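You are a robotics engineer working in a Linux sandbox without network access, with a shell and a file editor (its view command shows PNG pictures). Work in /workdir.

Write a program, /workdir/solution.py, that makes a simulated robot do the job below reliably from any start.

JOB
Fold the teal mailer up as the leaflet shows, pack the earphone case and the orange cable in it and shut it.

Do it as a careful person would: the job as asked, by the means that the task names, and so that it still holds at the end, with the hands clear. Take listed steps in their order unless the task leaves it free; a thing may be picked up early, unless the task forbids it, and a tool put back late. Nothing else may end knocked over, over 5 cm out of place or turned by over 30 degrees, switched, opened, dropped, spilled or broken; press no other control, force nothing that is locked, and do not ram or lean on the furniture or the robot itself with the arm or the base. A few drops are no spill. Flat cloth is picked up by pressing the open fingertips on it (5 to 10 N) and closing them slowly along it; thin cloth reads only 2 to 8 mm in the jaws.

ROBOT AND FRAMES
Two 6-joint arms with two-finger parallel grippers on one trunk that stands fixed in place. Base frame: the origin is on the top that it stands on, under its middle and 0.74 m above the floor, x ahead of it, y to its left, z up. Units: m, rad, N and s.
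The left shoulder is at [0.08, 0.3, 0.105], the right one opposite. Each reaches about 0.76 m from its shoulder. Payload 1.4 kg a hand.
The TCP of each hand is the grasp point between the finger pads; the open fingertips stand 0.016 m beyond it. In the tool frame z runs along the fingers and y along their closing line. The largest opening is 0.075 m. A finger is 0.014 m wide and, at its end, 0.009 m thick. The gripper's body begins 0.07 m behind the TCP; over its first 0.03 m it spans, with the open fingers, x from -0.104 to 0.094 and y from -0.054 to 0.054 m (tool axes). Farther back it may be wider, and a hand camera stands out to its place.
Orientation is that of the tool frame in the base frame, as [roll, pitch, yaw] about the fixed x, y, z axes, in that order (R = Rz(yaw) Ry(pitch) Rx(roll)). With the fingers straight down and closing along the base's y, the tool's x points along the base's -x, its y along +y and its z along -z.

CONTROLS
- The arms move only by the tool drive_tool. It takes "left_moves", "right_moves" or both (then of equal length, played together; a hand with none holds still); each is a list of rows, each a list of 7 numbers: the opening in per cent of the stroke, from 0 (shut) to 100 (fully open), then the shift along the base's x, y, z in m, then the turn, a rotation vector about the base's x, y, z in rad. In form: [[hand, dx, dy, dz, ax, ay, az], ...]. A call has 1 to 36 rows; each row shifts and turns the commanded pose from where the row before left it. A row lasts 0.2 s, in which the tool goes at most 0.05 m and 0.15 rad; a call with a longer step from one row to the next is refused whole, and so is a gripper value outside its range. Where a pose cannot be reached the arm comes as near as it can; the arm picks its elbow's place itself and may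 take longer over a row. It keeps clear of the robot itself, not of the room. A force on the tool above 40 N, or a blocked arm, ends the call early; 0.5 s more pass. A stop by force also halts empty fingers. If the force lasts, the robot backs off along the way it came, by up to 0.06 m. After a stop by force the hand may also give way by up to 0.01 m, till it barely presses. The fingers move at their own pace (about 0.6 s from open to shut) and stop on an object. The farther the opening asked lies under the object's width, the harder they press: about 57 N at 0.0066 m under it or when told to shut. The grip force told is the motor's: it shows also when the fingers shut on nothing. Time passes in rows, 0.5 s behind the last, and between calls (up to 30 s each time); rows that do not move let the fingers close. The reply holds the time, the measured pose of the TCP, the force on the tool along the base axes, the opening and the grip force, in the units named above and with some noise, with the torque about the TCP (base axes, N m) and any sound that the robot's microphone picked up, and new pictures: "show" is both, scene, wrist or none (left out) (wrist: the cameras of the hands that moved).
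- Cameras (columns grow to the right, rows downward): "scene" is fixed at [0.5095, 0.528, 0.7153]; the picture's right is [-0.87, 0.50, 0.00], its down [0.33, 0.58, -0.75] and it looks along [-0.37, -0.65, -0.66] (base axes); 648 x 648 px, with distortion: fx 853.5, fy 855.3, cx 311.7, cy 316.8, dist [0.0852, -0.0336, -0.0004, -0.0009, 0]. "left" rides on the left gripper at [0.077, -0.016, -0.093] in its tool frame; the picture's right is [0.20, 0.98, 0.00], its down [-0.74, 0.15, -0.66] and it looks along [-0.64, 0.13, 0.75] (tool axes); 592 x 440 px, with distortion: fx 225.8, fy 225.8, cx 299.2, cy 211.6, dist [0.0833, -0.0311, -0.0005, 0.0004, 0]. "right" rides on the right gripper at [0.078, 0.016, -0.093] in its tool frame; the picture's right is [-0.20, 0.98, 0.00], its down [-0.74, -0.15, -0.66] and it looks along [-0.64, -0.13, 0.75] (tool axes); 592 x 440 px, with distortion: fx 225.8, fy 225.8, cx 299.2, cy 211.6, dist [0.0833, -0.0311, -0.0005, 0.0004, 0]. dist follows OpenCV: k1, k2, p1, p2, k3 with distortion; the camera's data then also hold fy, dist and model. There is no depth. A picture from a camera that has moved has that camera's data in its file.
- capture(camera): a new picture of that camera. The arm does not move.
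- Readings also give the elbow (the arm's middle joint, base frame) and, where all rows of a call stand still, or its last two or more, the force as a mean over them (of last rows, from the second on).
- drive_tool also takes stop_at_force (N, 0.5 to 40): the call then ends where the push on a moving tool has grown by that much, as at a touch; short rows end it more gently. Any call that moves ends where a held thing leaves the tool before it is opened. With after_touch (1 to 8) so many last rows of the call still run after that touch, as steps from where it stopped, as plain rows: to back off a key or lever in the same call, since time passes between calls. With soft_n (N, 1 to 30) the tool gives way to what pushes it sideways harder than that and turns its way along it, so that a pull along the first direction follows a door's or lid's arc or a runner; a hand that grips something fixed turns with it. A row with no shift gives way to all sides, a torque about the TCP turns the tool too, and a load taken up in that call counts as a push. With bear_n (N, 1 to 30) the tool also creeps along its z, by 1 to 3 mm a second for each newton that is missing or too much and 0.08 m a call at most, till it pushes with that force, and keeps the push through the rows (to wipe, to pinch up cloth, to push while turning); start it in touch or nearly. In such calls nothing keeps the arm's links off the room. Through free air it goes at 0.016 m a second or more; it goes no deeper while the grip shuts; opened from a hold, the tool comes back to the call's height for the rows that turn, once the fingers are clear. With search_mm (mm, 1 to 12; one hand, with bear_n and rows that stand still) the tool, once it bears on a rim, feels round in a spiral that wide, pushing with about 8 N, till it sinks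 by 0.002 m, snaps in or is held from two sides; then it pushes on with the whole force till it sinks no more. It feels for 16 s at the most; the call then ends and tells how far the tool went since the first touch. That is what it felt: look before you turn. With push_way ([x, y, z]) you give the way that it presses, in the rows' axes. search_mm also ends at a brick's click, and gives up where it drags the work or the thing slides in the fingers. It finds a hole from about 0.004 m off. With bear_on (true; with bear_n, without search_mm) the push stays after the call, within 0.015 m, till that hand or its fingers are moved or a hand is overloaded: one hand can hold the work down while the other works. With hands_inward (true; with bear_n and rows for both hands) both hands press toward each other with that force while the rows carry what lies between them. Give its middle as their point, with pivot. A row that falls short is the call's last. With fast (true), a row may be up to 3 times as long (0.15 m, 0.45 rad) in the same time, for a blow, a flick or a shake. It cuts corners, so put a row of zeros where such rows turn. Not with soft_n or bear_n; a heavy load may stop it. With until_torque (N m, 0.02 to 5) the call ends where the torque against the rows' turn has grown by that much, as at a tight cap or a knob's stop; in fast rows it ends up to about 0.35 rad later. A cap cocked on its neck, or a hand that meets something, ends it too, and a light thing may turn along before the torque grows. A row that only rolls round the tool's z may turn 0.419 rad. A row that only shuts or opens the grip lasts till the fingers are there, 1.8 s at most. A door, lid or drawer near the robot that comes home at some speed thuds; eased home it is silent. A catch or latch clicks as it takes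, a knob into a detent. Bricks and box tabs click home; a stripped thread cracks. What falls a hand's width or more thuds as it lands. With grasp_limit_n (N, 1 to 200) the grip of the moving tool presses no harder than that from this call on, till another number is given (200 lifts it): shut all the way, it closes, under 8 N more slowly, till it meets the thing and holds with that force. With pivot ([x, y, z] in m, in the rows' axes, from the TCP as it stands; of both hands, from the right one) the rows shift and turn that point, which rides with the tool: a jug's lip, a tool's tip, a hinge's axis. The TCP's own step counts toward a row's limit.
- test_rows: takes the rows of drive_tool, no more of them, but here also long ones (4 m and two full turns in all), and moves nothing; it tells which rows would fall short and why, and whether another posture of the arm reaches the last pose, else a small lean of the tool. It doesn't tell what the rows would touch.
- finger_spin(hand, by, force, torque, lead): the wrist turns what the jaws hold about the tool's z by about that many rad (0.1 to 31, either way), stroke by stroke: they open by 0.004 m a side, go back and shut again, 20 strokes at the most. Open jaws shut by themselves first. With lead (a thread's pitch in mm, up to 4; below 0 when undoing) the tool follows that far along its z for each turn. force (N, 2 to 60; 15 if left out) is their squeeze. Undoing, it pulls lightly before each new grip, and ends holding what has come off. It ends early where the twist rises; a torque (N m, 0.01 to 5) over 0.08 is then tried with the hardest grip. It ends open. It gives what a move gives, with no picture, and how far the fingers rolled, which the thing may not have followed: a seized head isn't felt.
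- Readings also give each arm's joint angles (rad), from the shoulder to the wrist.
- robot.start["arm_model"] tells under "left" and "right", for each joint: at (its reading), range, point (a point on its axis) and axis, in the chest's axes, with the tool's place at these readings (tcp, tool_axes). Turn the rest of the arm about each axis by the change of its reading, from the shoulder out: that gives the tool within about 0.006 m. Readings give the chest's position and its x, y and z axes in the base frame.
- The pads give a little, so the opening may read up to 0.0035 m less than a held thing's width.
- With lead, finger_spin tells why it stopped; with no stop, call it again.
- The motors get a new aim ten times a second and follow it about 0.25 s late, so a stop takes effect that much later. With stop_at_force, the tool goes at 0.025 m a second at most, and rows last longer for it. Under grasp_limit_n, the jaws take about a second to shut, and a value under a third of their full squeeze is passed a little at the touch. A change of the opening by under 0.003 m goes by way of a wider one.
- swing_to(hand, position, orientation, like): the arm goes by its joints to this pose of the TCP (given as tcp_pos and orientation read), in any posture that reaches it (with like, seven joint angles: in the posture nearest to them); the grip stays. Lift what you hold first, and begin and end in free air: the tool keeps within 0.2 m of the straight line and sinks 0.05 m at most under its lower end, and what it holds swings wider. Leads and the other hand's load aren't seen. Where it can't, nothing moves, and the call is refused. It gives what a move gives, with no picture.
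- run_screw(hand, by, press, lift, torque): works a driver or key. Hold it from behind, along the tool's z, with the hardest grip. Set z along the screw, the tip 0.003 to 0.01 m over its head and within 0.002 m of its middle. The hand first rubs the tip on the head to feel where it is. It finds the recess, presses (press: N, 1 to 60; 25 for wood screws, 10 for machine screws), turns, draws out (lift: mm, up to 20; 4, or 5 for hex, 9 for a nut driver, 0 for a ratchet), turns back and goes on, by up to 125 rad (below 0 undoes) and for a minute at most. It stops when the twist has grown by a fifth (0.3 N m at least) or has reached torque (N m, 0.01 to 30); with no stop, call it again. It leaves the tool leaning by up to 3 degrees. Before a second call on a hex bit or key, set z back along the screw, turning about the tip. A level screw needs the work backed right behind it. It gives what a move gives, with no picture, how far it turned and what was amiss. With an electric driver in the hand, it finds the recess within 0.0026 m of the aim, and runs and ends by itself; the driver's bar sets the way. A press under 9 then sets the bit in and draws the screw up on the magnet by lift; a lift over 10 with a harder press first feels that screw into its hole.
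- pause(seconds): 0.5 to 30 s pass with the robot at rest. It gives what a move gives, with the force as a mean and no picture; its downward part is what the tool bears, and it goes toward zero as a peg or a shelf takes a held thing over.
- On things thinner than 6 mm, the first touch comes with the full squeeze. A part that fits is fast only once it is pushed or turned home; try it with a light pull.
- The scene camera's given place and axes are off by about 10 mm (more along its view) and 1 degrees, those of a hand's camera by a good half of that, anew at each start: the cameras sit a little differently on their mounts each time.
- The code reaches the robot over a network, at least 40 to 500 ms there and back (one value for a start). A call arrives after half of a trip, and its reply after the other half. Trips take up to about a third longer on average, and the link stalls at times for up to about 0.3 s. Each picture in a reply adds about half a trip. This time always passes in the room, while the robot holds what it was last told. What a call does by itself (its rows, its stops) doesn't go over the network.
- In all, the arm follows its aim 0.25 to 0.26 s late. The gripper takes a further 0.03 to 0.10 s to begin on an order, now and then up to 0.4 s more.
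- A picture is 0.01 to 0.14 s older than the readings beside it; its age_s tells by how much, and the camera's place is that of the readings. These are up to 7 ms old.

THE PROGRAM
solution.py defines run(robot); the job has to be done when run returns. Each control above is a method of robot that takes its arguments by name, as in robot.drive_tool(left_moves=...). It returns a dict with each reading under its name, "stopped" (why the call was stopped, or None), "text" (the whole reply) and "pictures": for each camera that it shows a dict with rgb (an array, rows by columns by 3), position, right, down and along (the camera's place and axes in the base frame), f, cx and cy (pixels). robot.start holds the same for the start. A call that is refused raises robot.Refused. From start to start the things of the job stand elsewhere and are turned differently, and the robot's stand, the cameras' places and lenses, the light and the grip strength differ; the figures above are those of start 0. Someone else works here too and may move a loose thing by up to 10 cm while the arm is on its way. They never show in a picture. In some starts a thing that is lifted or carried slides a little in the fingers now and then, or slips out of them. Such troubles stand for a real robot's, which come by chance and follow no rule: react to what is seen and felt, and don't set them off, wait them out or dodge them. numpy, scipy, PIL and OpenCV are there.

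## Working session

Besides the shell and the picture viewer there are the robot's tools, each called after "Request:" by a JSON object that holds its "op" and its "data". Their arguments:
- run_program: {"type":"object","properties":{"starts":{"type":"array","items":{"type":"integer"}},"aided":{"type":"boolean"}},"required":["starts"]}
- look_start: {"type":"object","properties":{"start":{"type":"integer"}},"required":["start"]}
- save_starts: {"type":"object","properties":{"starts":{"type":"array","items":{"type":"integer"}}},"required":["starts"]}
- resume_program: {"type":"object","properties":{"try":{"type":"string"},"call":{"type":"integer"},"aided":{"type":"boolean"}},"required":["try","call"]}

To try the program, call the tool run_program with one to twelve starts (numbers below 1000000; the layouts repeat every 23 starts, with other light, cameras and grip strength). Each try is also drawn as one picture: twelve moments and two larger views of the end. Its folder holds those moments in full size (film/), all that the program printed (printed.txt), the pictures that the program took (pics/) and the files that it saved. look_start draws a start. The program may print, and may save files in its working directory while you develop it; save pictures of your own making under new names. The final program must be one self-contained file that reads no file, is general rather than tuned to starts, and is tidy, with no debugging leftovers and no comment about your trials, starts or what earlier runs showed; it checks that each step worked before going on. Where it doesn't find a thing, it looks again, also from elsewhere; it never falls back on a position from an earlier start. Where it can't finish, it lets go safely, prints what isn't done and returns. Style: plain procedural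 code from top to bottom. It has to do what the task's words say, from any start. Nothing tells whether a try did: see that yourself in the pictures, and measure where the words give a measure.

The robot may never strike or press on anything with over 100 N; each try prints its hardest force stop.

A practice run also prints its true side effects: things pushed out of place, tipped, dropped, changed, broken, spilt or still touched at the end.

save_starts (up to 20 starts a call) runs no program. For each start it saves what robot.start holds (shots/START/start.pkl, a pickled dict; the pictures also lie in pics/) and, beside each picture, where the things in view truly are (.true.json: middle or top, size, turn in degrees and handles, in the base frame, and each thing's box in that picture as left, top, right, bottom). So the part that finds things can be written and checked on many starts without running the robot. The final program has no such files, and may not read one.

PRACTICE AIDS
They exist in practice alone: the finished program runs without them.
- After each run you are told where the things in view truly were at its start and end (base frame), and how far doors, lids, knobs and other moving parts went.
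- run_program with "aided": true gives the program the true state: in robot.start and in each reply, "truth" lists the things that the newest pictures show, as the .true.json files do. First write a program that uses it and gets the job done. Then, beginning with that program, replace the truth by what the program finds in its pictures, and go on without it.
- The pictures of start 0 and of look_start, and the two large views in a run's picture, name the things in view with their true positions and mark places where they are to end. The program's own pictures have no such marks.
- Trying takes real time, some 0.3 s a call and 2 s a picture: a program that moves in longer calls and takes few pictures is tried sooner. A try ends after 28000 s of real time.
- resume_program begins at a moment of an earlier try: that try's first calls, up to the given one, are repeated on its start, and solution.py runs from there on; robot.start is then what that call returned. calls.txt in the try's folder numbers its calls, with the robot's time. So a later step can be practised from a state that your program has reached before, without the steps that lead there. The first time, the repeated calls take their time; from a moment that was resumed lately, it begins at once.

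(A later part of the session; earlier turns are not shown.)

```bash
cd /workdir; ls; wc -l src/*.py; cat src/a_core.py
```

```text
__pycache__
dev
pics
runs
shots
solution.py
src
start0
  348 src/a_core.py
  274 src/b_vision.py
   98 src/c_find.py
  578 src/d_steps.py
  227 src/e_close.py
   55 src/y_run.py
 1580 total
"""Fold the teal mailer, pack the earphone case and the orange cable in it, and shut it.

Units are mm, degrees and N; only joint angles are in rad. A side s is 1 for the left and
-1 for the right. The mailer's frame has its origin under the middle of the bottom panel,
u toward the front wall, v to the left and z up. Poses are written for the left hand and
mirrored for the right one.
"""
from contextlib import suppress

import cv2
import numpy as np
from scipy.spatial.transform import Rotation

NAME = {1: 'left', -1: 'right', 0: 'scene'}
JOINTS = [0, 1, 3, 4, 5, 6]                      # the six joints among the seven readings
STIFFNESS = np.array([80, 80, 80, 10, 10, 10.])  # of the joints, N m per rad
TIP = 18                                         # from the TCP to the shut fingertips
OPEN = 75
DOWN = np.diag([-1., 1., -1.])
X, Y, Z = np.eye(3)
S = {}                                           # all that is known of the robot and the work


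class Trouble(Exception):
    """A step did not work out."""


def require(condition, otherwise):
    if not condition:
        raise Trouble(otherwise)


# ---------------------------------------------------------------- geometry

def turn(axis, degrees):
    return Rotation.from_rotvec(np.radians(degrees) * np.asarray(axis, float)).as_matrix()


def frame(rotation, origin):
    out = np.eye(4)
    out[:3, :3], out[:3, 3] = rotation, origin
    return out


def carried(frames, points):
    """The points as moved by one 4x4 frame, or each by its own."""
    return np.einsum('...ij,...j->...i', frames[..., :3, :3], points) + frames[..., :3, 3]


def turn_between(a, b):
    return Rotation.from_matrix(b[:3, :3] @ a[:3, :3].T).as_rotvec()


def linkage(points, axes, parents, angles, root=np.eye(4)):
    """The frames of hinged parts at these angles (rad), and the twist of each hinge."""
    frames = np.tile(np.eye(4), (len(axes), 1, 1))
    frames[:, :3, :3] = Rotation.from_rotvec(axes * angles[:, None]).as_matrix()
    frames[:, :3, 3] = points - carried(frames, points)
    for i, parent in enumerate(parents):
        frames[i] = (frames[parent] if parent >= 0 else root) @ frames[i]
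    axes = np.einsum('kij,kj->ki', frames[:, :3, :3], axes)
    return frames, np.c_[np.cross(carried(frames, points), axes), axes]


# ---------------------------------------------------------------- the mailer's blank

def cut_blank():
    """(name, side) -> (parent, hinge point, hinge axis, outline) of each panel, lying flat."""
    def oblong(u0, u1, v0, v1):
        return [(u0, v0), (u1, v0), (u1, v1), (u0, v1)]

    def both_sides(half):
        return half + [(u, -v) for u, v in half[::-1] if v]

    panels = {
        ('bottom', 0): (None, (0, 0), Z, oblong(-56.5, 56.5, -93.3, 93.3)),
        ('front', 0): (('bottom', 0), (56.5, 0), -Y,
                       both_sides([(56.5, 90), (118.7, 90), (118.7, 11), (111, 8), (108, 0)])),
        ('back', 0): (('bottom', 0), (-56.5, 0), Y, oblong(-119.2, -56.5, -90, 90)),
        ('lid', 0): (('back', 0), (-119.2, 0), Y, oblong(-229.1, -119.2, -82, 82)),
        ('tuck', 0): (('lid', 0), (-229.1, 0), Y,
                      both_sides([(-229.1, 77), (-268, 76), (-280, 71), (-285, 58)]))}
    ear = [(58.5, 90), (116, 90), (114.5, 118), (101, 142), (62.5, 142), (58.5, 138)]
    wing = [(-121, 82), (-124, 95), (-131, 108), (-146, 123), (-168, 135), (-203, 135), (-222, 82)]
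    for s in (1, -1):
        for name, parent, hinge, outline in (
                ('front ear', ('front', 0), 90, ear),
                ('back ear', ('back', 0), 90, [(-u, v) for u, v in ear]),
                ('outer', ('bottom', 0), 93.3, oblong(-57, 57, 93.3, 156.3)),
                ('top', ('outer', s), 156.3, oblong(-53.5, 53.5, 156.3, 163.2)),
                ('inner', ('top', s), 163.2, [(-53, 163.2), (53, 163.2), (50, 224), (-50, 224)]),
                ('wing', ('lid', 0), 82, wing)):
            panels[name, s] = (parent, (0, s * hinge), s * X, [(u, s * v) for u, v in outline])
    return panels


CARD = 3.0
PANELS = cut_blank()
KEYS = list(PANELS)
PARENTS = [KEYS.index(p[0]) if p[0] else -1 for p in PANELS.values()]
HINGE_POINTS = np.array([(*p[1], CARD / 2) for p in PANELS.values()])
HINGE_AXES = np.array([p[2] for p in PANELS.values()])


def index(name, s=1):
    return KEYS.index((name, 0) if (name, 0) in PANELS else (name.replace('_', ' '), s))


def mailer_frame(place):
    return frame(turn(Z, place[2]), (place[0], place[1], 0))


def folded(angles, place=(0, 0, 0)):
    return linkage(HINGE_POINTS, HINGE_AXES, PARENTS, np.radians(angles), mailer_frame(place))


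def on(panel, u, v, off=0, **angles):
    """Where the blank's point (u, v), off outside the panel, lies once the creases stand at
    these angles; and the way that folds the panel further."""
    all_angles = np.zeros(len(KEYS))
    for name, angle in angles.items():
        all_angles[index(name)] = angle
    part = folded(all_angles)[0][index(panel)]
    return carried(part, np.array([u, v, -off], float)), part[:3, 2]


# ---------------------------------------------------------------- the arms

def begin(robot):
    S.clear()
    hand = [2.5] * 6 + [3, 3, 5, 0.6, 0.6, 0.6]  # how far its joints and its camera's mount may be off
    S.update(robot=robot, reply=robot.start, arm={}, sent={}, goal={}, posture={}, adrift=set(), clicks=0, latched=set(),
             place=np.array([250., 0, 0]), angles=np.zeros(len(KEYS)), errors={s: np.zeros(12) for s in NAME},
             certainty=np.diag(np.array(hand + hand + [1] * 6 + [10, 10, 20, 1, 1, 1]) ** -2.))
    chest = np.array(robot.start['chest position'])
    for s in (1, -1):
        model = robot.start['arm_model'][NAME[s]]
        axes = np.array(model['axis'])[JOINTS]
        tool = Rotation.from_matrix(np.array(model['tool_axes']).T).as_matrix()
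        S['arm'][s] = dict(at=np.array(model['at'])[JOINTS], limits=np.array(model['range'])[JOINTS],
                           points=1000 * (np.array(model['point'])[JOINTS] + chest),
                           axes=axes / np.linalg.norm(axes, axis=1)[:, None],
                           tips=frame(tool, 1000 * (model['tcp'] + chest) + TIP * tool[:, 2]))
        S['sent'][s] = read_tcp(s)
        take_stock(s)


def call(control, **arguments):
    try:
        S['reply'] = getattr(S['robot'], control)(**arguments)
    except S['robot'].Refused as refusal:
        lose_track((1, -1))
        raise Trouble(f'the robot refused: {refusal}') from None
    S['clicks'] += (S['reply'].get('heard') or '').count('click')


def forward(s, q):
    """The frame of the fingertips at joint angles q, the joints' twists and the links' frames."""
    arm = S['arm'][s]
    links, twists = linkage(arm['points'], arm['axes'], range(-1, 5), q - arm['at'])
    return links[-1] @ arm['tips'], twists, links


def inverse(s, pose, q):
    """Joint angles near q that reach the pose; at a joint's limit the place goes before the turn."""
    low, high = (S['arm'][s]['limits'] + [0.02, -0.02]).T + joint_errors(s)
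    for _ in range(40):
        tips, twists, _ = forward(s, q)
        miss = np.r_[pose[:3, 3] - tips[:3, 3], 40 * turn_between(tips, pose)]
        slopes = np.c_[twists[:, :3] + np.cross(twists[:, 3:], tips[:3, 3]), 40 * twists[:, 3:]]
        for _ in range(2):
            step = np.linalg.solve(slopes @ slopes.T + np.eye(6), slopes @ miss)
            slopes[((q <= low) & (step < 0)) | ((q >= high) & (step > 0))] = 0
        q = np.clip(q + step * min(1, 0.3 / (np.abs(step).max() + 1e-9)), low, high)
        if np.abs(step).max() < 5e-4:
            break
    return q


def joint_errors(s):
    """By how much the joints truly stand beyond their readings, as the cameras have shown."""
    return np.radians(S['errors'][s][:6])


def read_joints(s):
    return np.array(S['reply'][NAME[s] + '_joint angles'])[JOINTS]


def read_tcp(s):
    return frame(Rotation.from_euler('xyz', S['reply'][NAME[s] + '_orientation']).as_matrix(),
                 1000 * np.array(S['reply'][NAME[s] + '_tcp_pos']))


def read_width(s):
    return 1000 * S['reply'][NAME[s] + '_gripper_width']


def fingertips(s):
    return forward(s, read_joints(s) + joint_errors(s))[0]


def take_stock(s):
    """Make the hand's goal the pose in which it stands."""
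    S['posture'][s] = read_joints(s) + joint_errors(s)
    S['goal'][s] = (fingertips(s), min(OPEN, read_width(s)), np.zeros(3))


def lose_track(hands):
    """After a stop, the hands are told to be about where they stand."""
    S['sent'].update({s: read_tcp(s) for s in hands})
    S['adrift'].update(hands)


def command(s, q, force):
    """The TCP pose to ask for so that the soft joints stand at q while the fingertips push."""
    tips, twists, _ = forward(s, q)
    torque = twists @ np.r_[force, np.cross(tips[:3, 3], force)] / 1000
    asked = np.clip(q + torque / STIFFNESS - joint_errors(s), *(S['arm'][s]['limits'] + [0.015, -0.015]).T)
    return forward(s, asked)[0] @ frame(np.eye(3), -TIP * Z)


def blend(a, b, share):
    rotation = Rotation.from_rotvec(share * turn_between(a, b)).as_matrix() @ a[:3, :3]
    return frame(rotation, a[:3, 3] + share * (b[:3, 3] - a[:3, 3]))


def plan(steps, speed):
    """One entry a row: side -> (TCP pose to ask for, opening)."""
    path = []
    for step in steps:
        hands = [s for s in (1, -1) if s in step]
        rows = step.get('rows', 1)
        for s in hands:
            (a, _, push_a), (b, _, push_b) = S['goal'][s], step[s]
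            way = np.linalg.norm(b[:3, 3] - a[:3, 3] + 2.5 * (push_b - push_a))
            rows = max(rows, way / step.get('speed', speed), np.linalg.norm(turn_between(a, b)) / 0.13)
        rows = int(np.ceil(rows))
        for share in np.arange(1, rows + 1) / rows:
            path.append({})
            for s in hands:
                (a, _, push_a), (b, width, push_b) = S['goal'][s], step[s]
                S['posture'][s] = inverse(s, blend(a, b, share), S['posture'][s])
                path[-1][s] = command(s, S['posture'][s], push_a + share * (push_b - push_a)), width
        S['goal'].update({s: step[s] for s in hands})
    return path


def send(path, hands, options):
    """Drive as much of the path as fits into one call; returns the entry that each row serves."""
    rows, serves = {s: [] for s in hands}, []
    for i, entry in enumerate(path):
        shift = {s: np.r_[(entry[s][0][:3, 3] - S['sent'][s][:3, 3]) / 1000,
                          turn_between(S['sent'][s], entry[s][0])] for s in hands}
        longest = 0.048 if i else 0.02
        n = 1 + int(max(max(np.linalg.norm(d[:3]) / longest, np.linalg.norm(d[3:]) / 0.148)
                        for d in shift.values()))
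        if len(serves) + n > 36:
            break
        serves += [i] * n
        for s in hands:
            rows[s] += [[float(entry[s][1]) / OPEN * 100, *map(float, shift[s] / n)]] * n
            S['sent'][s] = entry[s][0]
    require(serves, 'a hand is far from where it should be')
    call('drive_tool', **{NAME[s] + '_moves': rows[s] for s in hands}, **options)
    return serves


def move(*steps, speed=40, **options):
    """Lead the hands through the steps, at most speed mm a row.

    A step maps sides to goals, and may give its own 'speed' or a least number of 'rows'."""
    entry = {s: (S['sent'][s], S['goal'][s][1]) for s in (1, -1)}
    hands = [s for s in (1, -1) if any(s in step for step in steps)]
    path = [entry := entry | row for row in plan(steps, speed)]
    setbacks = 0
    while path:
        serves = send(path, hands, options)
        stopped = S['reply']['stopped']
        short = [line for line in S['reply']['text'].split('\n') if 'out of reach' in line]
        if not stopped and not short:
            path = path[serves[-1] + 1:]
            continue
        hands = [1, -1] if stopped else hands
        lose_track(hands)
        why = stopped or short[0]
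        setbacks += 3 if stopped and 'held thing' not in stopped else 1
        if setbacks > 5:
            for s in hands:
                take_stock(s)
            raise Trouble(why)
        row = int(''.join(c for c in why.split('row ')[1].split()[0] if c.isdigit()))
        path = path[serves[min(row, len(serves)) - 1] + (not stopped):]


def insist(*steps, until=lambda: False):
    """Take the steps one by one, asking each time for what the soft joints have given way."""
    lags = {s: np.zeros(6) for s in (1, -1)}
    for step in steps:
        move({s: (frame(Rotation.from_rotvec(lags[s][3:]).as_matrix() @ pose[:3, :3], pose[:3, 3] + lags[s][:3]), *rest)
              for s, (pose, *rest) in step.items()}, speed=10)
        for s, (pose, _, _) in step.items():
            miss = np.r_[pose[:3, 3] - fingertips(s)[:3, 3], turn_between(fingertips(s), pose)]
            lags[s] = np.clip(lags[s] + 0.7 * miss, *np.outer([-1, 1], [25, 25, 25, 0.2, 0.2, 0.2]))
        if until():
            break


def settle():
    """Find out where the hands that were stopped are told to be: in free air, midway between
    where they come to rest from one side and from the other."""
    while S['adrift']:
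        s, rests = S['adrift'].pop(), []
        pose, width, _ = S['goal'][s]
        for way in (15, -15):
            move(*[goal(s, pose[:3, 3] + shift, pose[:3, :3], width) for shift in (way, 0)], speed=15)
            rests.append(read_tcp(s))
        S['sent'][s] = blend(*rests, 0.5)


def wait(seconds):
    call('pause', seconds=seconds)


def lean(toward, tilt, yaw):
    """Fingers down at this yaw, then tilted so that the wrist goes toward that compass angle."""
    return turn(turn(Z, toward) @ Y, tilt) @ turn(Z, yaw) @ DOWN


def goal(s, point, rotation, width=0):
    """A step that puts the fingertips at a point of the base frame."""
    return {s: (frame(rotation, point), width, np.zeros(3))}


def at(s, point, rotation, width=0, pad=0, push=(0, 0, 0)):
    """A step in the mailer's frame: the spot pad aside from the middle between the fingertips
    goes to the point and pushes there."""
    mirror, mailer = np.diag([1, s, 1, 1]), mailer_frame(S['place'])
    pose = frame(rotation, np.asarray(point) - pad * rotation[:, 1])
    force = (mailer @ mirror)[:3, :3] @ push
    return {s: (mailer @ mirror @ pose @ mirror, float(np.clip(width, 0, OPEN)), force)}


def slow(step, speed):
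    return step | {'speed': speed}


def lasting(step, rows):
    return step | {'rows': rows}
```

```bash
cd /workdir; sed -n 1,420p src/d_steps.py
```

```text
# ---------------------------------------------------------------- poses and moves that the steps share

def both(pose, *args):
    return pose(1, *args) | pose(-1, *args)


def watch(s):
    return at(s, (20, 165, 125), lean(90, 15, -90), OPEN)


def aside(s):
    return goal(s, (260, 290 * s, 140), lean(90 * s, 5, -70 * s), OPEN)


def ready(s, width=0):
    return at(s, (0, 200, 100), lean(90, 45, -50), width)


def along_wall(s, point, tilt, pitch, gap, width=None, push=(0, 0, 0)):
    """Jaws across a side wall; the inner pad's tip goes to the point while they are gap apart."""
    return at(s, point, turn(X, -tilt) @ turn(Y, pitch) @ DOWN, gap if width is None else width, -gap / 2, push)


def sideways(s, point, width, pad=0, roll=0, tilt=61, toward=90, push=(0, 0, 0)):
    """The hand comes from the side with its jaws along u."""
    return at(s, point, turn(Y, roll) @ lean(toward, tilt, toward - 180), width, pad, push)


def spring(stiffness, degrees, arm):
    """The force that holds a crease of this stiffness (N m per rad) at an angle, at this arm."""
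    return 1000 * stiffness * np.radians(0.46 * degrees + 5) * np.clip(degrees / 20, 0, 1) / arm


def press_down(pose, force, above=25):
    """Hold the card to the table; pose(z, force) gives the hand."""
    move(pose(above), slow(pose(2), 8), slow(pose(2, force), 8))


def push_home(s, step):
    """Push ever harder, until the fingertips have come to the step's goal."""
    pose, width, push = step[s]
    for share in (0.4, 0.7, 1, 1.3, 1.6):
        move(step | {s: (pose, width, share * push)}, speed=12)
        if (pose[:3, 3] - fingertips(s)[:3, 3]) @ push < 2 * np.linalg.norm(push):
            break


def shutting(pose):
    """Steps that shut the jaws gently; pose(width) gives the hand."""
    return [lasting(pose(34), 2)] + [pose(width) for width in (27, 21, 16, 11, 7, 4, 0, 0)]


def carry(target, hands, parts=5):
    """Slide the mailer to a new place; hands() gives the poses that hold it."""
    start, steps = S['place'], []
    for share in np.arange(1, parts + 1) / parts:
        S['place'] = start + share * (np.array(target) - start)
        steps.append(hands())
    move(*steps, speed=10)


def in_mailer(point):
    return carried(np.linalg.inv(mailer_frame(S['place'])), point)


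def front_grip(s, width=0, z=22, v=None, u=57.5, force=0, against=0):
    return at(s, (u, S['hold'] if v is None else v, z), lean(82, 37, -90), width, push=(-against, 0, -force))


def grip_front(s):
    """Take the front wall in the jaws and see where the mailer has come to lie."""
    S['hold'] = 45
    move(front_grip(s, OPEN, 95, 90), front_grip(s, OPEN, 85), slow(front_grip(s, OPEN), 20),
         *shutting(lambda width: front_grip(s, width)))
    look(front=86)
    u, v, z = in_mailer(fingertips(s)[:3, 3])
    require(read_width(s) > 1.2 and abs(u - 60) < 12 and z < 40, 'the front wall is not in the jaws')
    S['hold'] = s * v


def release_front(s):
    move(slow(front_grip(s), 12), *[front_grip(s, width) for width in (8, 15, 22, 30)],
         front_grip(s, 30, 90), front_grip(s, 30, 100, 130, 40))


def withdraw():
    """Let go, draw the hands back along their fingers and bring them aside."""
    def back(s, far, up):
        pose = poses[s]
        return goal(s, pose[:3, 3] - far * pose[:3, 2] + up * Z, pose[:3, :3], min(OPEN, widths[s] + 25))

    def outward(s):
        u, v, z = in_mailer(fingertips(s)[:3, 3])
        return at(s, (np.clip(u, -60, 40), max(s * v, 210), max(z, 110)), lean(90, 40, -60), min(OPEN, widths[s] + 25))

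    for s in (1, -1):
        take_stock(s)
    poses, widths = {s: fingertips(s) for s in (1, -1)}, {s: read_width(s) for s in (1, -1)}
    busy = [s for s in (1, -1) if np.abs(in_mailer(poses[s][:3, 3])[1]) < 240 or poses[s][2, 3] < 60]
    for s in busy:
        with suppress(Trouble):
            move(lasting(back(s, 0, 0), 4), back(s, 40, 3), back(s, 65, 25), speed=15, grasp_limit_n=200)
    for s in busy:
        with suppress(Trouble):
            move(outward(s), speed=25)
    move(both(aside), speed=25)


# ---------------------------------------------------------------- getting ready

def calibrate(postures, views):
    """Learn the errors of the joints and cameras from views of the flat blank."""
    for posture in postures:
        move(posture)
        views = views + take(1, -1)
    known = {key: S[key] for key in ('errors', 'certainty')}
    S['angles'] = np.zeros(len(KEYS))
    search(views[:3], S['place'], (15, 15, 6), (15, 15, 6))
    if fit(views, np.zeros(len(KEYS)), (45, 35, 25, 18, 12, 8, 5, 4, 4), learn=True) < 0.8:
        S.update(known)
        raise Trouble('the views of the flat mailer do not agree')
    S['edge_views'] += views
    front, left = (table_edge(S['edge_views'], axis) for axis in (0, 1))
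    require(front < 500, "the table's front edge is not in sight")
    S.update({'edge': front, 'left edge': left})
    S['views'] = views
    for s in (1, -1):
        take_stock(s)


def find_blank():
    S.update(place=np.array([250., 0, 0]), edge_views=[])
    move(both(lambda s: at(s, (0, 290, 150), lean(90, 5, -80), OPEN)))
    views = take(1, -1, 0)
    search(views, (220, -40, 0), (120, 220, 56), (20, 20, 8))
    found = S['place']
    S['place'] = np.array([max(found[0], 250), np.clip(found[1], -130, 100), 0])
    postures = [both(lambda s: at(s, (0, 160, 110), lean(90, 10, -70), OPEN)),
                both(lambda s: at(s, (10, 150, 90), lean(90, 35, -40), OPEN)),
                both(lambda s: at(s, (-10, 110, 100), DOWN, OPEN))]
    S['place'] = found
    calibrate(postures, views)


def peer(s, width=OPEN):
    """A pose from which the hand's camera sees into the box."""
    return at(s, (4, 25, 90), lean(90, 0, -90), width)


def find(thing):
    """Where the thing lies; the hands look round for it if need be."""
    def far(x, y):
        return [both(lambda s: goal(s, (x, s * y, 140), lean(90 * s, 5, -70 * s), OPEN))]

    tour = [far(260, 290), far(260, 420), far(300, 500), far(270, 220)]
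    if len(S['latched']) == 2:
        tour.append([watch(1), peer(1)])
    while (seen := spot(thing, S['views'])) is None or seen[3] < 0.4:
        require(tour, f'the {thing} is not in sight')
        move(*tour.pop(0))
        S['views'] = take(1, -1, 0)
    return seen


def reachable(s, steps):
    """Whether the hand can take these poses without meeting its limits or the robot."""
    rows, q, last = [], S['posture'][s], S['sent'][s]
    for step in steps:
        pose = step[s][0]
        q = inverse(s, pose, q)
        tips, asked = forward(s, q)[0], command(s, q, np.zeros(3))
        if np.linalg.norm(tips[:3, 3] - pose[:3, 3]) > 2 or np.linalg.norm(turn_between(tips, pose)) > 0.05:
            return False
        rows.append([100., *map(float, (asked[:3, 3] - last[:3, 3]) / 1000), *map(float, turn_between(last, asked))])
        last = asked
    return 'every row is in reach' in S['robot'].test_rows(**{NAME[s] + '_moves': rows})['text']


def over(s, place, rotation, z, width=OPEN):
    """The hand at height z over a thing, on a way in that leans half as much as the fingers."""
    way = Z - rotation[:, 2]
    return goal(s, np.r_[place[:2], 10] + (z - 10) * way / way[2], rotation, width)


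def choose_grip(s, seen, grips):
    """The first of the grips, at the least tilt, that the hand can take with room to spare. A grip
    is (the hand's turn against the thing's length, the yaw that the hand should be near)."""
    to_base = S['arm'][s]['points'][0, :2] - seen[:2]
    nearer = seen[:2] + 14 * to_base / np.linalg.norm(to_base)
    for against, near in grips:
        yaw = (seen[2] + against - near + 90) % 180 - 90 + near
        for rotation in (lean(yaw, tilt, yaw) for tilt in (0, 12, 25, 38)):
            if reachable(s, [over(s, seen, rotation, z) for z in (70, 35, 4)] + [over(s, nearer, rotation, 2)]):
                return against, rotation
    raise Trouble('no grip is in reach')


def pick_up(thing, s, grips):
    """Take the thing with hand s; returns where it lay, the grip's turn and the hand's rotation."""
    seen = find(thing)
    for _ in range(4):
        against, rotation = choose_grip(s, seen, grips)
        move(over(s, seen, rotation, 70))
        last, S['views'] = seen, take(s)
        seen = find(thing)
        if np.hypot(*(seen - last)[:2]) < 6 and abs((seen[2] - last[2] + 90) % 180 - 90) < 8:
            break
    else:
        raise Trouble(f'the {thing} does not lie still')
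    move(over(s, seen, rotation, 30), slow(over(s, seen, rotation, 4), 10))
    move(lasting(over(s, seen, rotation, 4, 0), 5), grasp_limit_n=30)
    move(over(s, seen, rotation, 70, 0), speed=20)
    check_hold(thing, s)
    return seen, against, rotation


def holds(thing, s):
    return read_width(s) > 0.35 * SIZES[thing][1]


def check_hold(thing, s):
    require(holds(thing, s), f'the {thing} is not in the hand')


def put_down(s, place, rotation):
    move(over(s, place, rotation, 70, 0), over(s, place, rotation, 20, 0), slow(over(s, place, rotation, 3, 0), 8), speed=30)
    move(lasting(over(s, place, rotation, 3), 4), slow(over(s, place, rotation, 70), 20), grasp_limit_n=200)


def park_case():
    """Set the case down where the mailer does not pass and the left hand can take it later."""
    def parked(x, y, yaw, _):
        return y < 0 or (x > 190 and y > 275 and abs(yaw % 180 - 90) < 30)

    if parked(*find('earphone case')):
        return
    _, against, rotation = pick_up('earphone case', 1, [(0, -60), (90, 0)])
    heading = np.degrees(np.arctan2(-rotation[1, 0], -rotation[0, 0]))
    put_down(1, (232, 295), turn(Z, against - 80 - heading) @ rotation)
    S['views'] = take(1)
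    require(parked(*find('earphone case')), "the earphone case lies in the mailer's way")


def drag(target):
    """Take the blank by the rims of its front ears and slide it."""
    def beside(v, z):
        return both(lambda s: at(s, (82, v, z), tilts[s]))

    def skimming(s, v):
        """The finger barely touches the table, and dips once it is past the edge."""
        past = carried(mailer_frame(S['place']), np.array([82., s * v, 0]))[0] - S['edge']
        return at(s, (82, v, max(floors[s] - np.interp(past, (28, 45), (2.5, 7)), -12)), tilts[s])

    def clear_of_shoulder(s):
        u, v = [82, 168] - in_mailer(S['arm'][s]['points'][0])[:2] * [1, s]
        return lean(np.degrees(np.arctan2(v, u)), np.interp(np.hypot(u, v), (120, 165), (25, 0)), 0)

    for _ in range(4):
        last, tilts = S['place'], {s: clear_of_shoulder(s) for s in (1, -1)}
        move(beside(168, 70))
        look()
        if np.abs(S['place'] - last).max() < 10:
            break
    move(beside(168, 25), slow(beside(168, -12), 8))
    floors = {s: fingertips(s)[2, 3] for s in (1, -1)}
    move(beside(168, 4), both(skimming, 160), both(skimming, 132), speed=8)
    if abs(np.linalg.norm((fingertips(1) - fingertips(-1))[:3, 3]) - 298) < 14:
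        carry(target + 0.04 * (target - S['place']) * X, lambda: both(skimming, 132))
    move(both(skimming, 170), beside(170, 60), speed=20)
    move(both(lambda s: at(s, (20, 170, 110), lean(90, 10, -80), OPEN)))
    look()


def bring_to_edge():
    """Lay the blank so that its front wall sticks out over the table's edge."""
    target = np.array([S['edge'] - 17, 32, 0])
    for _ in range(4):
        if (np.abs(S['place'] - target) < (6, 14, 3.5)).all():
            return
        drag(target)
    raise Trouble("the mailer does not come to the table's edge")


def calibrate_at_edge():
    bring_to_edge()
    calibrate([both(lambda s: at(s, (-40, 110, 110), DOWN, OPEN)),
               both(lambda s: along_wall(s, (0, 110, 70), 30, 22, 50)),
               both(lambda s: at(s, (-30, 200, 70), lean(90, 50, -30), OPEN)),
               both(lambda s: at(s, (0, 150, 60), lean(90, 37, -90), OPEN)),
               both(ready, OPEN)], S['views'][-3:])
    move(both(watch))


# ---------------------------------------------------------------- the front and back walls

def raise_back():
    """Tip the blank on the table's edge, slip a finger under the lid's wing and swing the lid over."""
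    def lever(z):
        return at(1, (104, 60, z), lean(150, 15, -30))

    def anchor(u, v):
        return lambda z, force=0: at(1, (u, v, z), lean(88, 54, 0), push=(0, 0, -force))

    def finger(point, tilt, roll, push=(0, 0, 0), toward=90):
        return at(-1, point, lean(toward, tilt, toward - 90 + roll), OPEN, 37, push)

    def lift(degrees, arm, v, tilt, roll, off, stiffness=0.5, toward=90):
        point, way = on('back', -56.5 - arm, v, off, back=degrees)
        return finger(point, tilt, roll, way * spring(stiffness, degrees, arm), toward)

    middle, side = anchor(8, 60), anchor(14, 112)
    bring_to_edge()
    move(lever(70) | ready(-1, OPEN), lever(25) | finger((-90, 165, 70), 30, 0),
         finger((-160, 155, 35), 62, 10), finger((-168, 155, 12), 66, 10))
    move(lever(-19), speed=6)
    move(finger((-170, 105, 12), 66, 10), speed=15)
    move(slow(lever(25), 8), middle(45))
    press_down(middle, 25)
    move(lift(20, 112, 98, 66, 20, 4), lift(40, 110, 95, 66, 38, 1), lift(62, 108, 92, 66, 55, -2),
         lift(85, 105, 90, 66, 68, -5), lift(105, 102, 88, 66, 75, -8), lift(85, 105, 90, 66, 68, -5, 0.3),
         lift(62, 108, 90, 66, 55, -2, 0), lift(50, 108, 88, 66, 48, 2, 0), speed=15)
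    move(slow(middle(4), 15), middle(16), side(16))
    press_down(side, 25, 16)
    move(lift(62, 108, 84, 66, 55, -2, 0.2), lift(85, 105, 80, 66, 68, -5), lift(105, 102, 74, 66, 75, -8),
         lift(122, 100, 70, 64, 78, -9), lift(138, 98, 70, 60, 80, -10), lift(152, 98, 70, 56, 80, -10), speed=15)
    move(lift(122, 100, 72, 64, 78, -5, 0.2), lift(100, 102, 76, 66, 75, -2, 0), lift(85, 105, 80, 66, 68, 3, 0),
         lift(76, 108, 95, 66, 65, 10, 0, 92), lift(76, 108, 170, 66, 65, 10, 0, 95), speed=12)
    move(finger((-20, 210, 100), 40, 30, toward=92), slow(side(4), 15), side(30), both(ready), both(watch))
    look(back=72)
    require(angle('back') > 55, 'the back wall has not come up')


def raise_front():
    def anchor(z, force=0):
        return at(1, (-15, -15, z), lean(92, 30, -90), push=(0, 0, -force))

    def fold(degrees, toward, tilt, arm, off, stiffness=0.45):
        point, way = on('front', 56.5 + arm, 35, off, front=degrees)
        return at(-1, point, lean(toward, tilt, 0), push=way * spring(stiffness, degrees, arm))

    move(at(-1, (100, 150, 70), lean(100, 35, 0)) | at(1, (30, 100, 40), lean(92, 42, -45)),
         at(1, (10, 40, 30), lean(92, 33, -82)), at(-1, (138, 50, 20), lean(88, 62, 0)) | anchor(25))
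    press_down(anchor, 22)
    move(at(-1, (136, 35, -28), lean(88, 62, 0)), at(-1, (110, 35, -28), lean(74, 64, 0)), speed=20)
    move(fold(0, 74, 64, 54, 20), fold(30, 75, 64, 52, 12), fold(60, 75, 62, 50, 8), fold(90, 72, 58, 50, 8),
         fold(115, 72, 54, 48, 8), fold(135, 75, 50, 48, 7), fold(155, 77, 48, 50, 6, 0.5), speed=12)
    push_home(-1, fold(164, 77, 48, 50, 4, 0.8))
    wait(10)
    move(fold(135, 80, 47, 48, 9, 0), fold(110, 80, 47, 48, 11, 0), fold(85, 80, 47, 48, 13, 0),
         fold(80, 80, 47, 95, 13, 0), speed=15)
    move(slow(anchor(4), 15), anchor(40), at(1, (0, 60, 85), lean(90, 34, -85)),
         at(1, (0, 150, 95), lean(90, 45, -50)) | at(-1, (20, 200, 100), lean(95, 45, -30)), both(watch))
    look(front=90, front_ear=-20)
    require(angle('front') > 78, 'the front wall has not come up')


def set_back():
    """Bend the back wall far over by itself, so that it stays upright."""
    def anchor(z, force=0, v=122):
        return at(1, (-2, v, z), lean(90, 54, 0), push=(0, 0, -force))

    def fold(degrees, toward, tilt, off, stiffness=0.45):
        point, way = on('back', -104.5, 60, off, back=degrees)
        return at(-1, point, lean(toward, tilt, -90), push=way * spring(stiffness, degrees, 48))

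    move(both(ready), anchor(70, v=150) | at(-1, (-85, 200, 70), lean(125, 58, -70)),
         anchor(25) | at(-1, (-98, 165, 42), lean(148, 62, -90)))
    press_down(anchor, 24)
    move(at(-1, (-98, 60, 42), lean(150, 62, -90)), speed=25)
    move(fold(72, 150, 62, 8, 0), fold(90, 145, 56, 8, 0.1), fold(108, 140, 48, 8, 0.2), fold(125, 135, 38, 7, 0.3),
         fold(140, 130, 30, 6), fold(155, 125, 25, 5, 0.55), fold(172, 122, 22, 5, 0.6), speed=12)
    wait(10)
    move(fold(135, 130, 32, 7, 0), fold(110, 140, 48, 9, 0), fold(85, 145, 56, 11, 0),
         at(-1, (-88, 60, 46), lean(145, 58, -90)), speed=15)
    move(at(-1, (-88, 170, 48), lean(140, 58, -90)), at(-1, (-40, 210, 100), lean(100, 45, -50)), speed=25)
    move(slow(anchor(4), 15), anchor(30), both(ready), both(watch))
    look(back=95, back_ear=-35, lid=0, front=72)
    require(angle('back') > 84, 'the back wall does not stand upright')


# ---------------------------------------------------------------- the ears

def fold_back_ear(s):
    def fold(degrees, off=8, stiffness=0.08, back=86):
        point, way = on('back ear', -72.5, 128, off, back=back, back_ear=degrees)
        return at(s, point, lean(90, 55, -10), push=way * spring(stiffness, degrees, 38))

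    move(at(s, (-30, 190, 70), lean(90, 50, -30)), at(s, (-80, 168, 40), lean(90, 55, -10)),
         at(s, (-104, 158, 22), lean(90, 55, -10)), at(s, (-106, 124, 18), lean(90, 55, -10)))
    move(fold(-35, 14), fold(-10, 12), fold(25, 11), fold(60), fold(90), fold(115), fold(138), speed=12)
    push_home(s, fold(164, 2, 0.1, 80))
    wait(8)
    move(fold(140, 8, 0), fold(115, 8, 0), fold(90, 14, 0), at(s, (-20, 160, 50), lean(90, 55, -10)), speed=20)


def fold_front_ear(s):
    def finger(point, push=(0, 0, 0)):
        return at(s, point, lean(90, 39, -90), push=push)

    def fold(degrees, off=9, stiffness=0.07):
        point, way = on('front ear', 78.5, 130, off, front=89, front_ear=degrees)
        return finger(point, way * spring(stiffness, degrees, 40))

    move(at(s, (10, 165, 90), lean(90, 48, -50)), finger((50, 150, 90)), finger((100, 130, 85)), finger((100, 127, 22)))
    move(fold(-10, 12), fold(25), fold(60), fold(90), fold(115), fold(135), speed=12)
    push_home(s, fold(150, 7))
    wait(7)
    move(fold(135, 9, 0), fold(115, 9, 0), fold(90, 14, 0), finger((15, 130, 40)), speed=20)
    move(finger((15, 160, 100)))


def fold_ears(s):
    """Fold in the ears of one side that still stand out, while the other hand holds the front wall."""
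    ears = [ear for ear in ('back_ear', 'front_ear') if angle(ear, s) < 80]
    grip_front(-s)
    carry((S['edge'] - 22, 0, 0), lambda: front_grip(-s) | ready(s))
    look()
    if 'back_ear' in ears:
```

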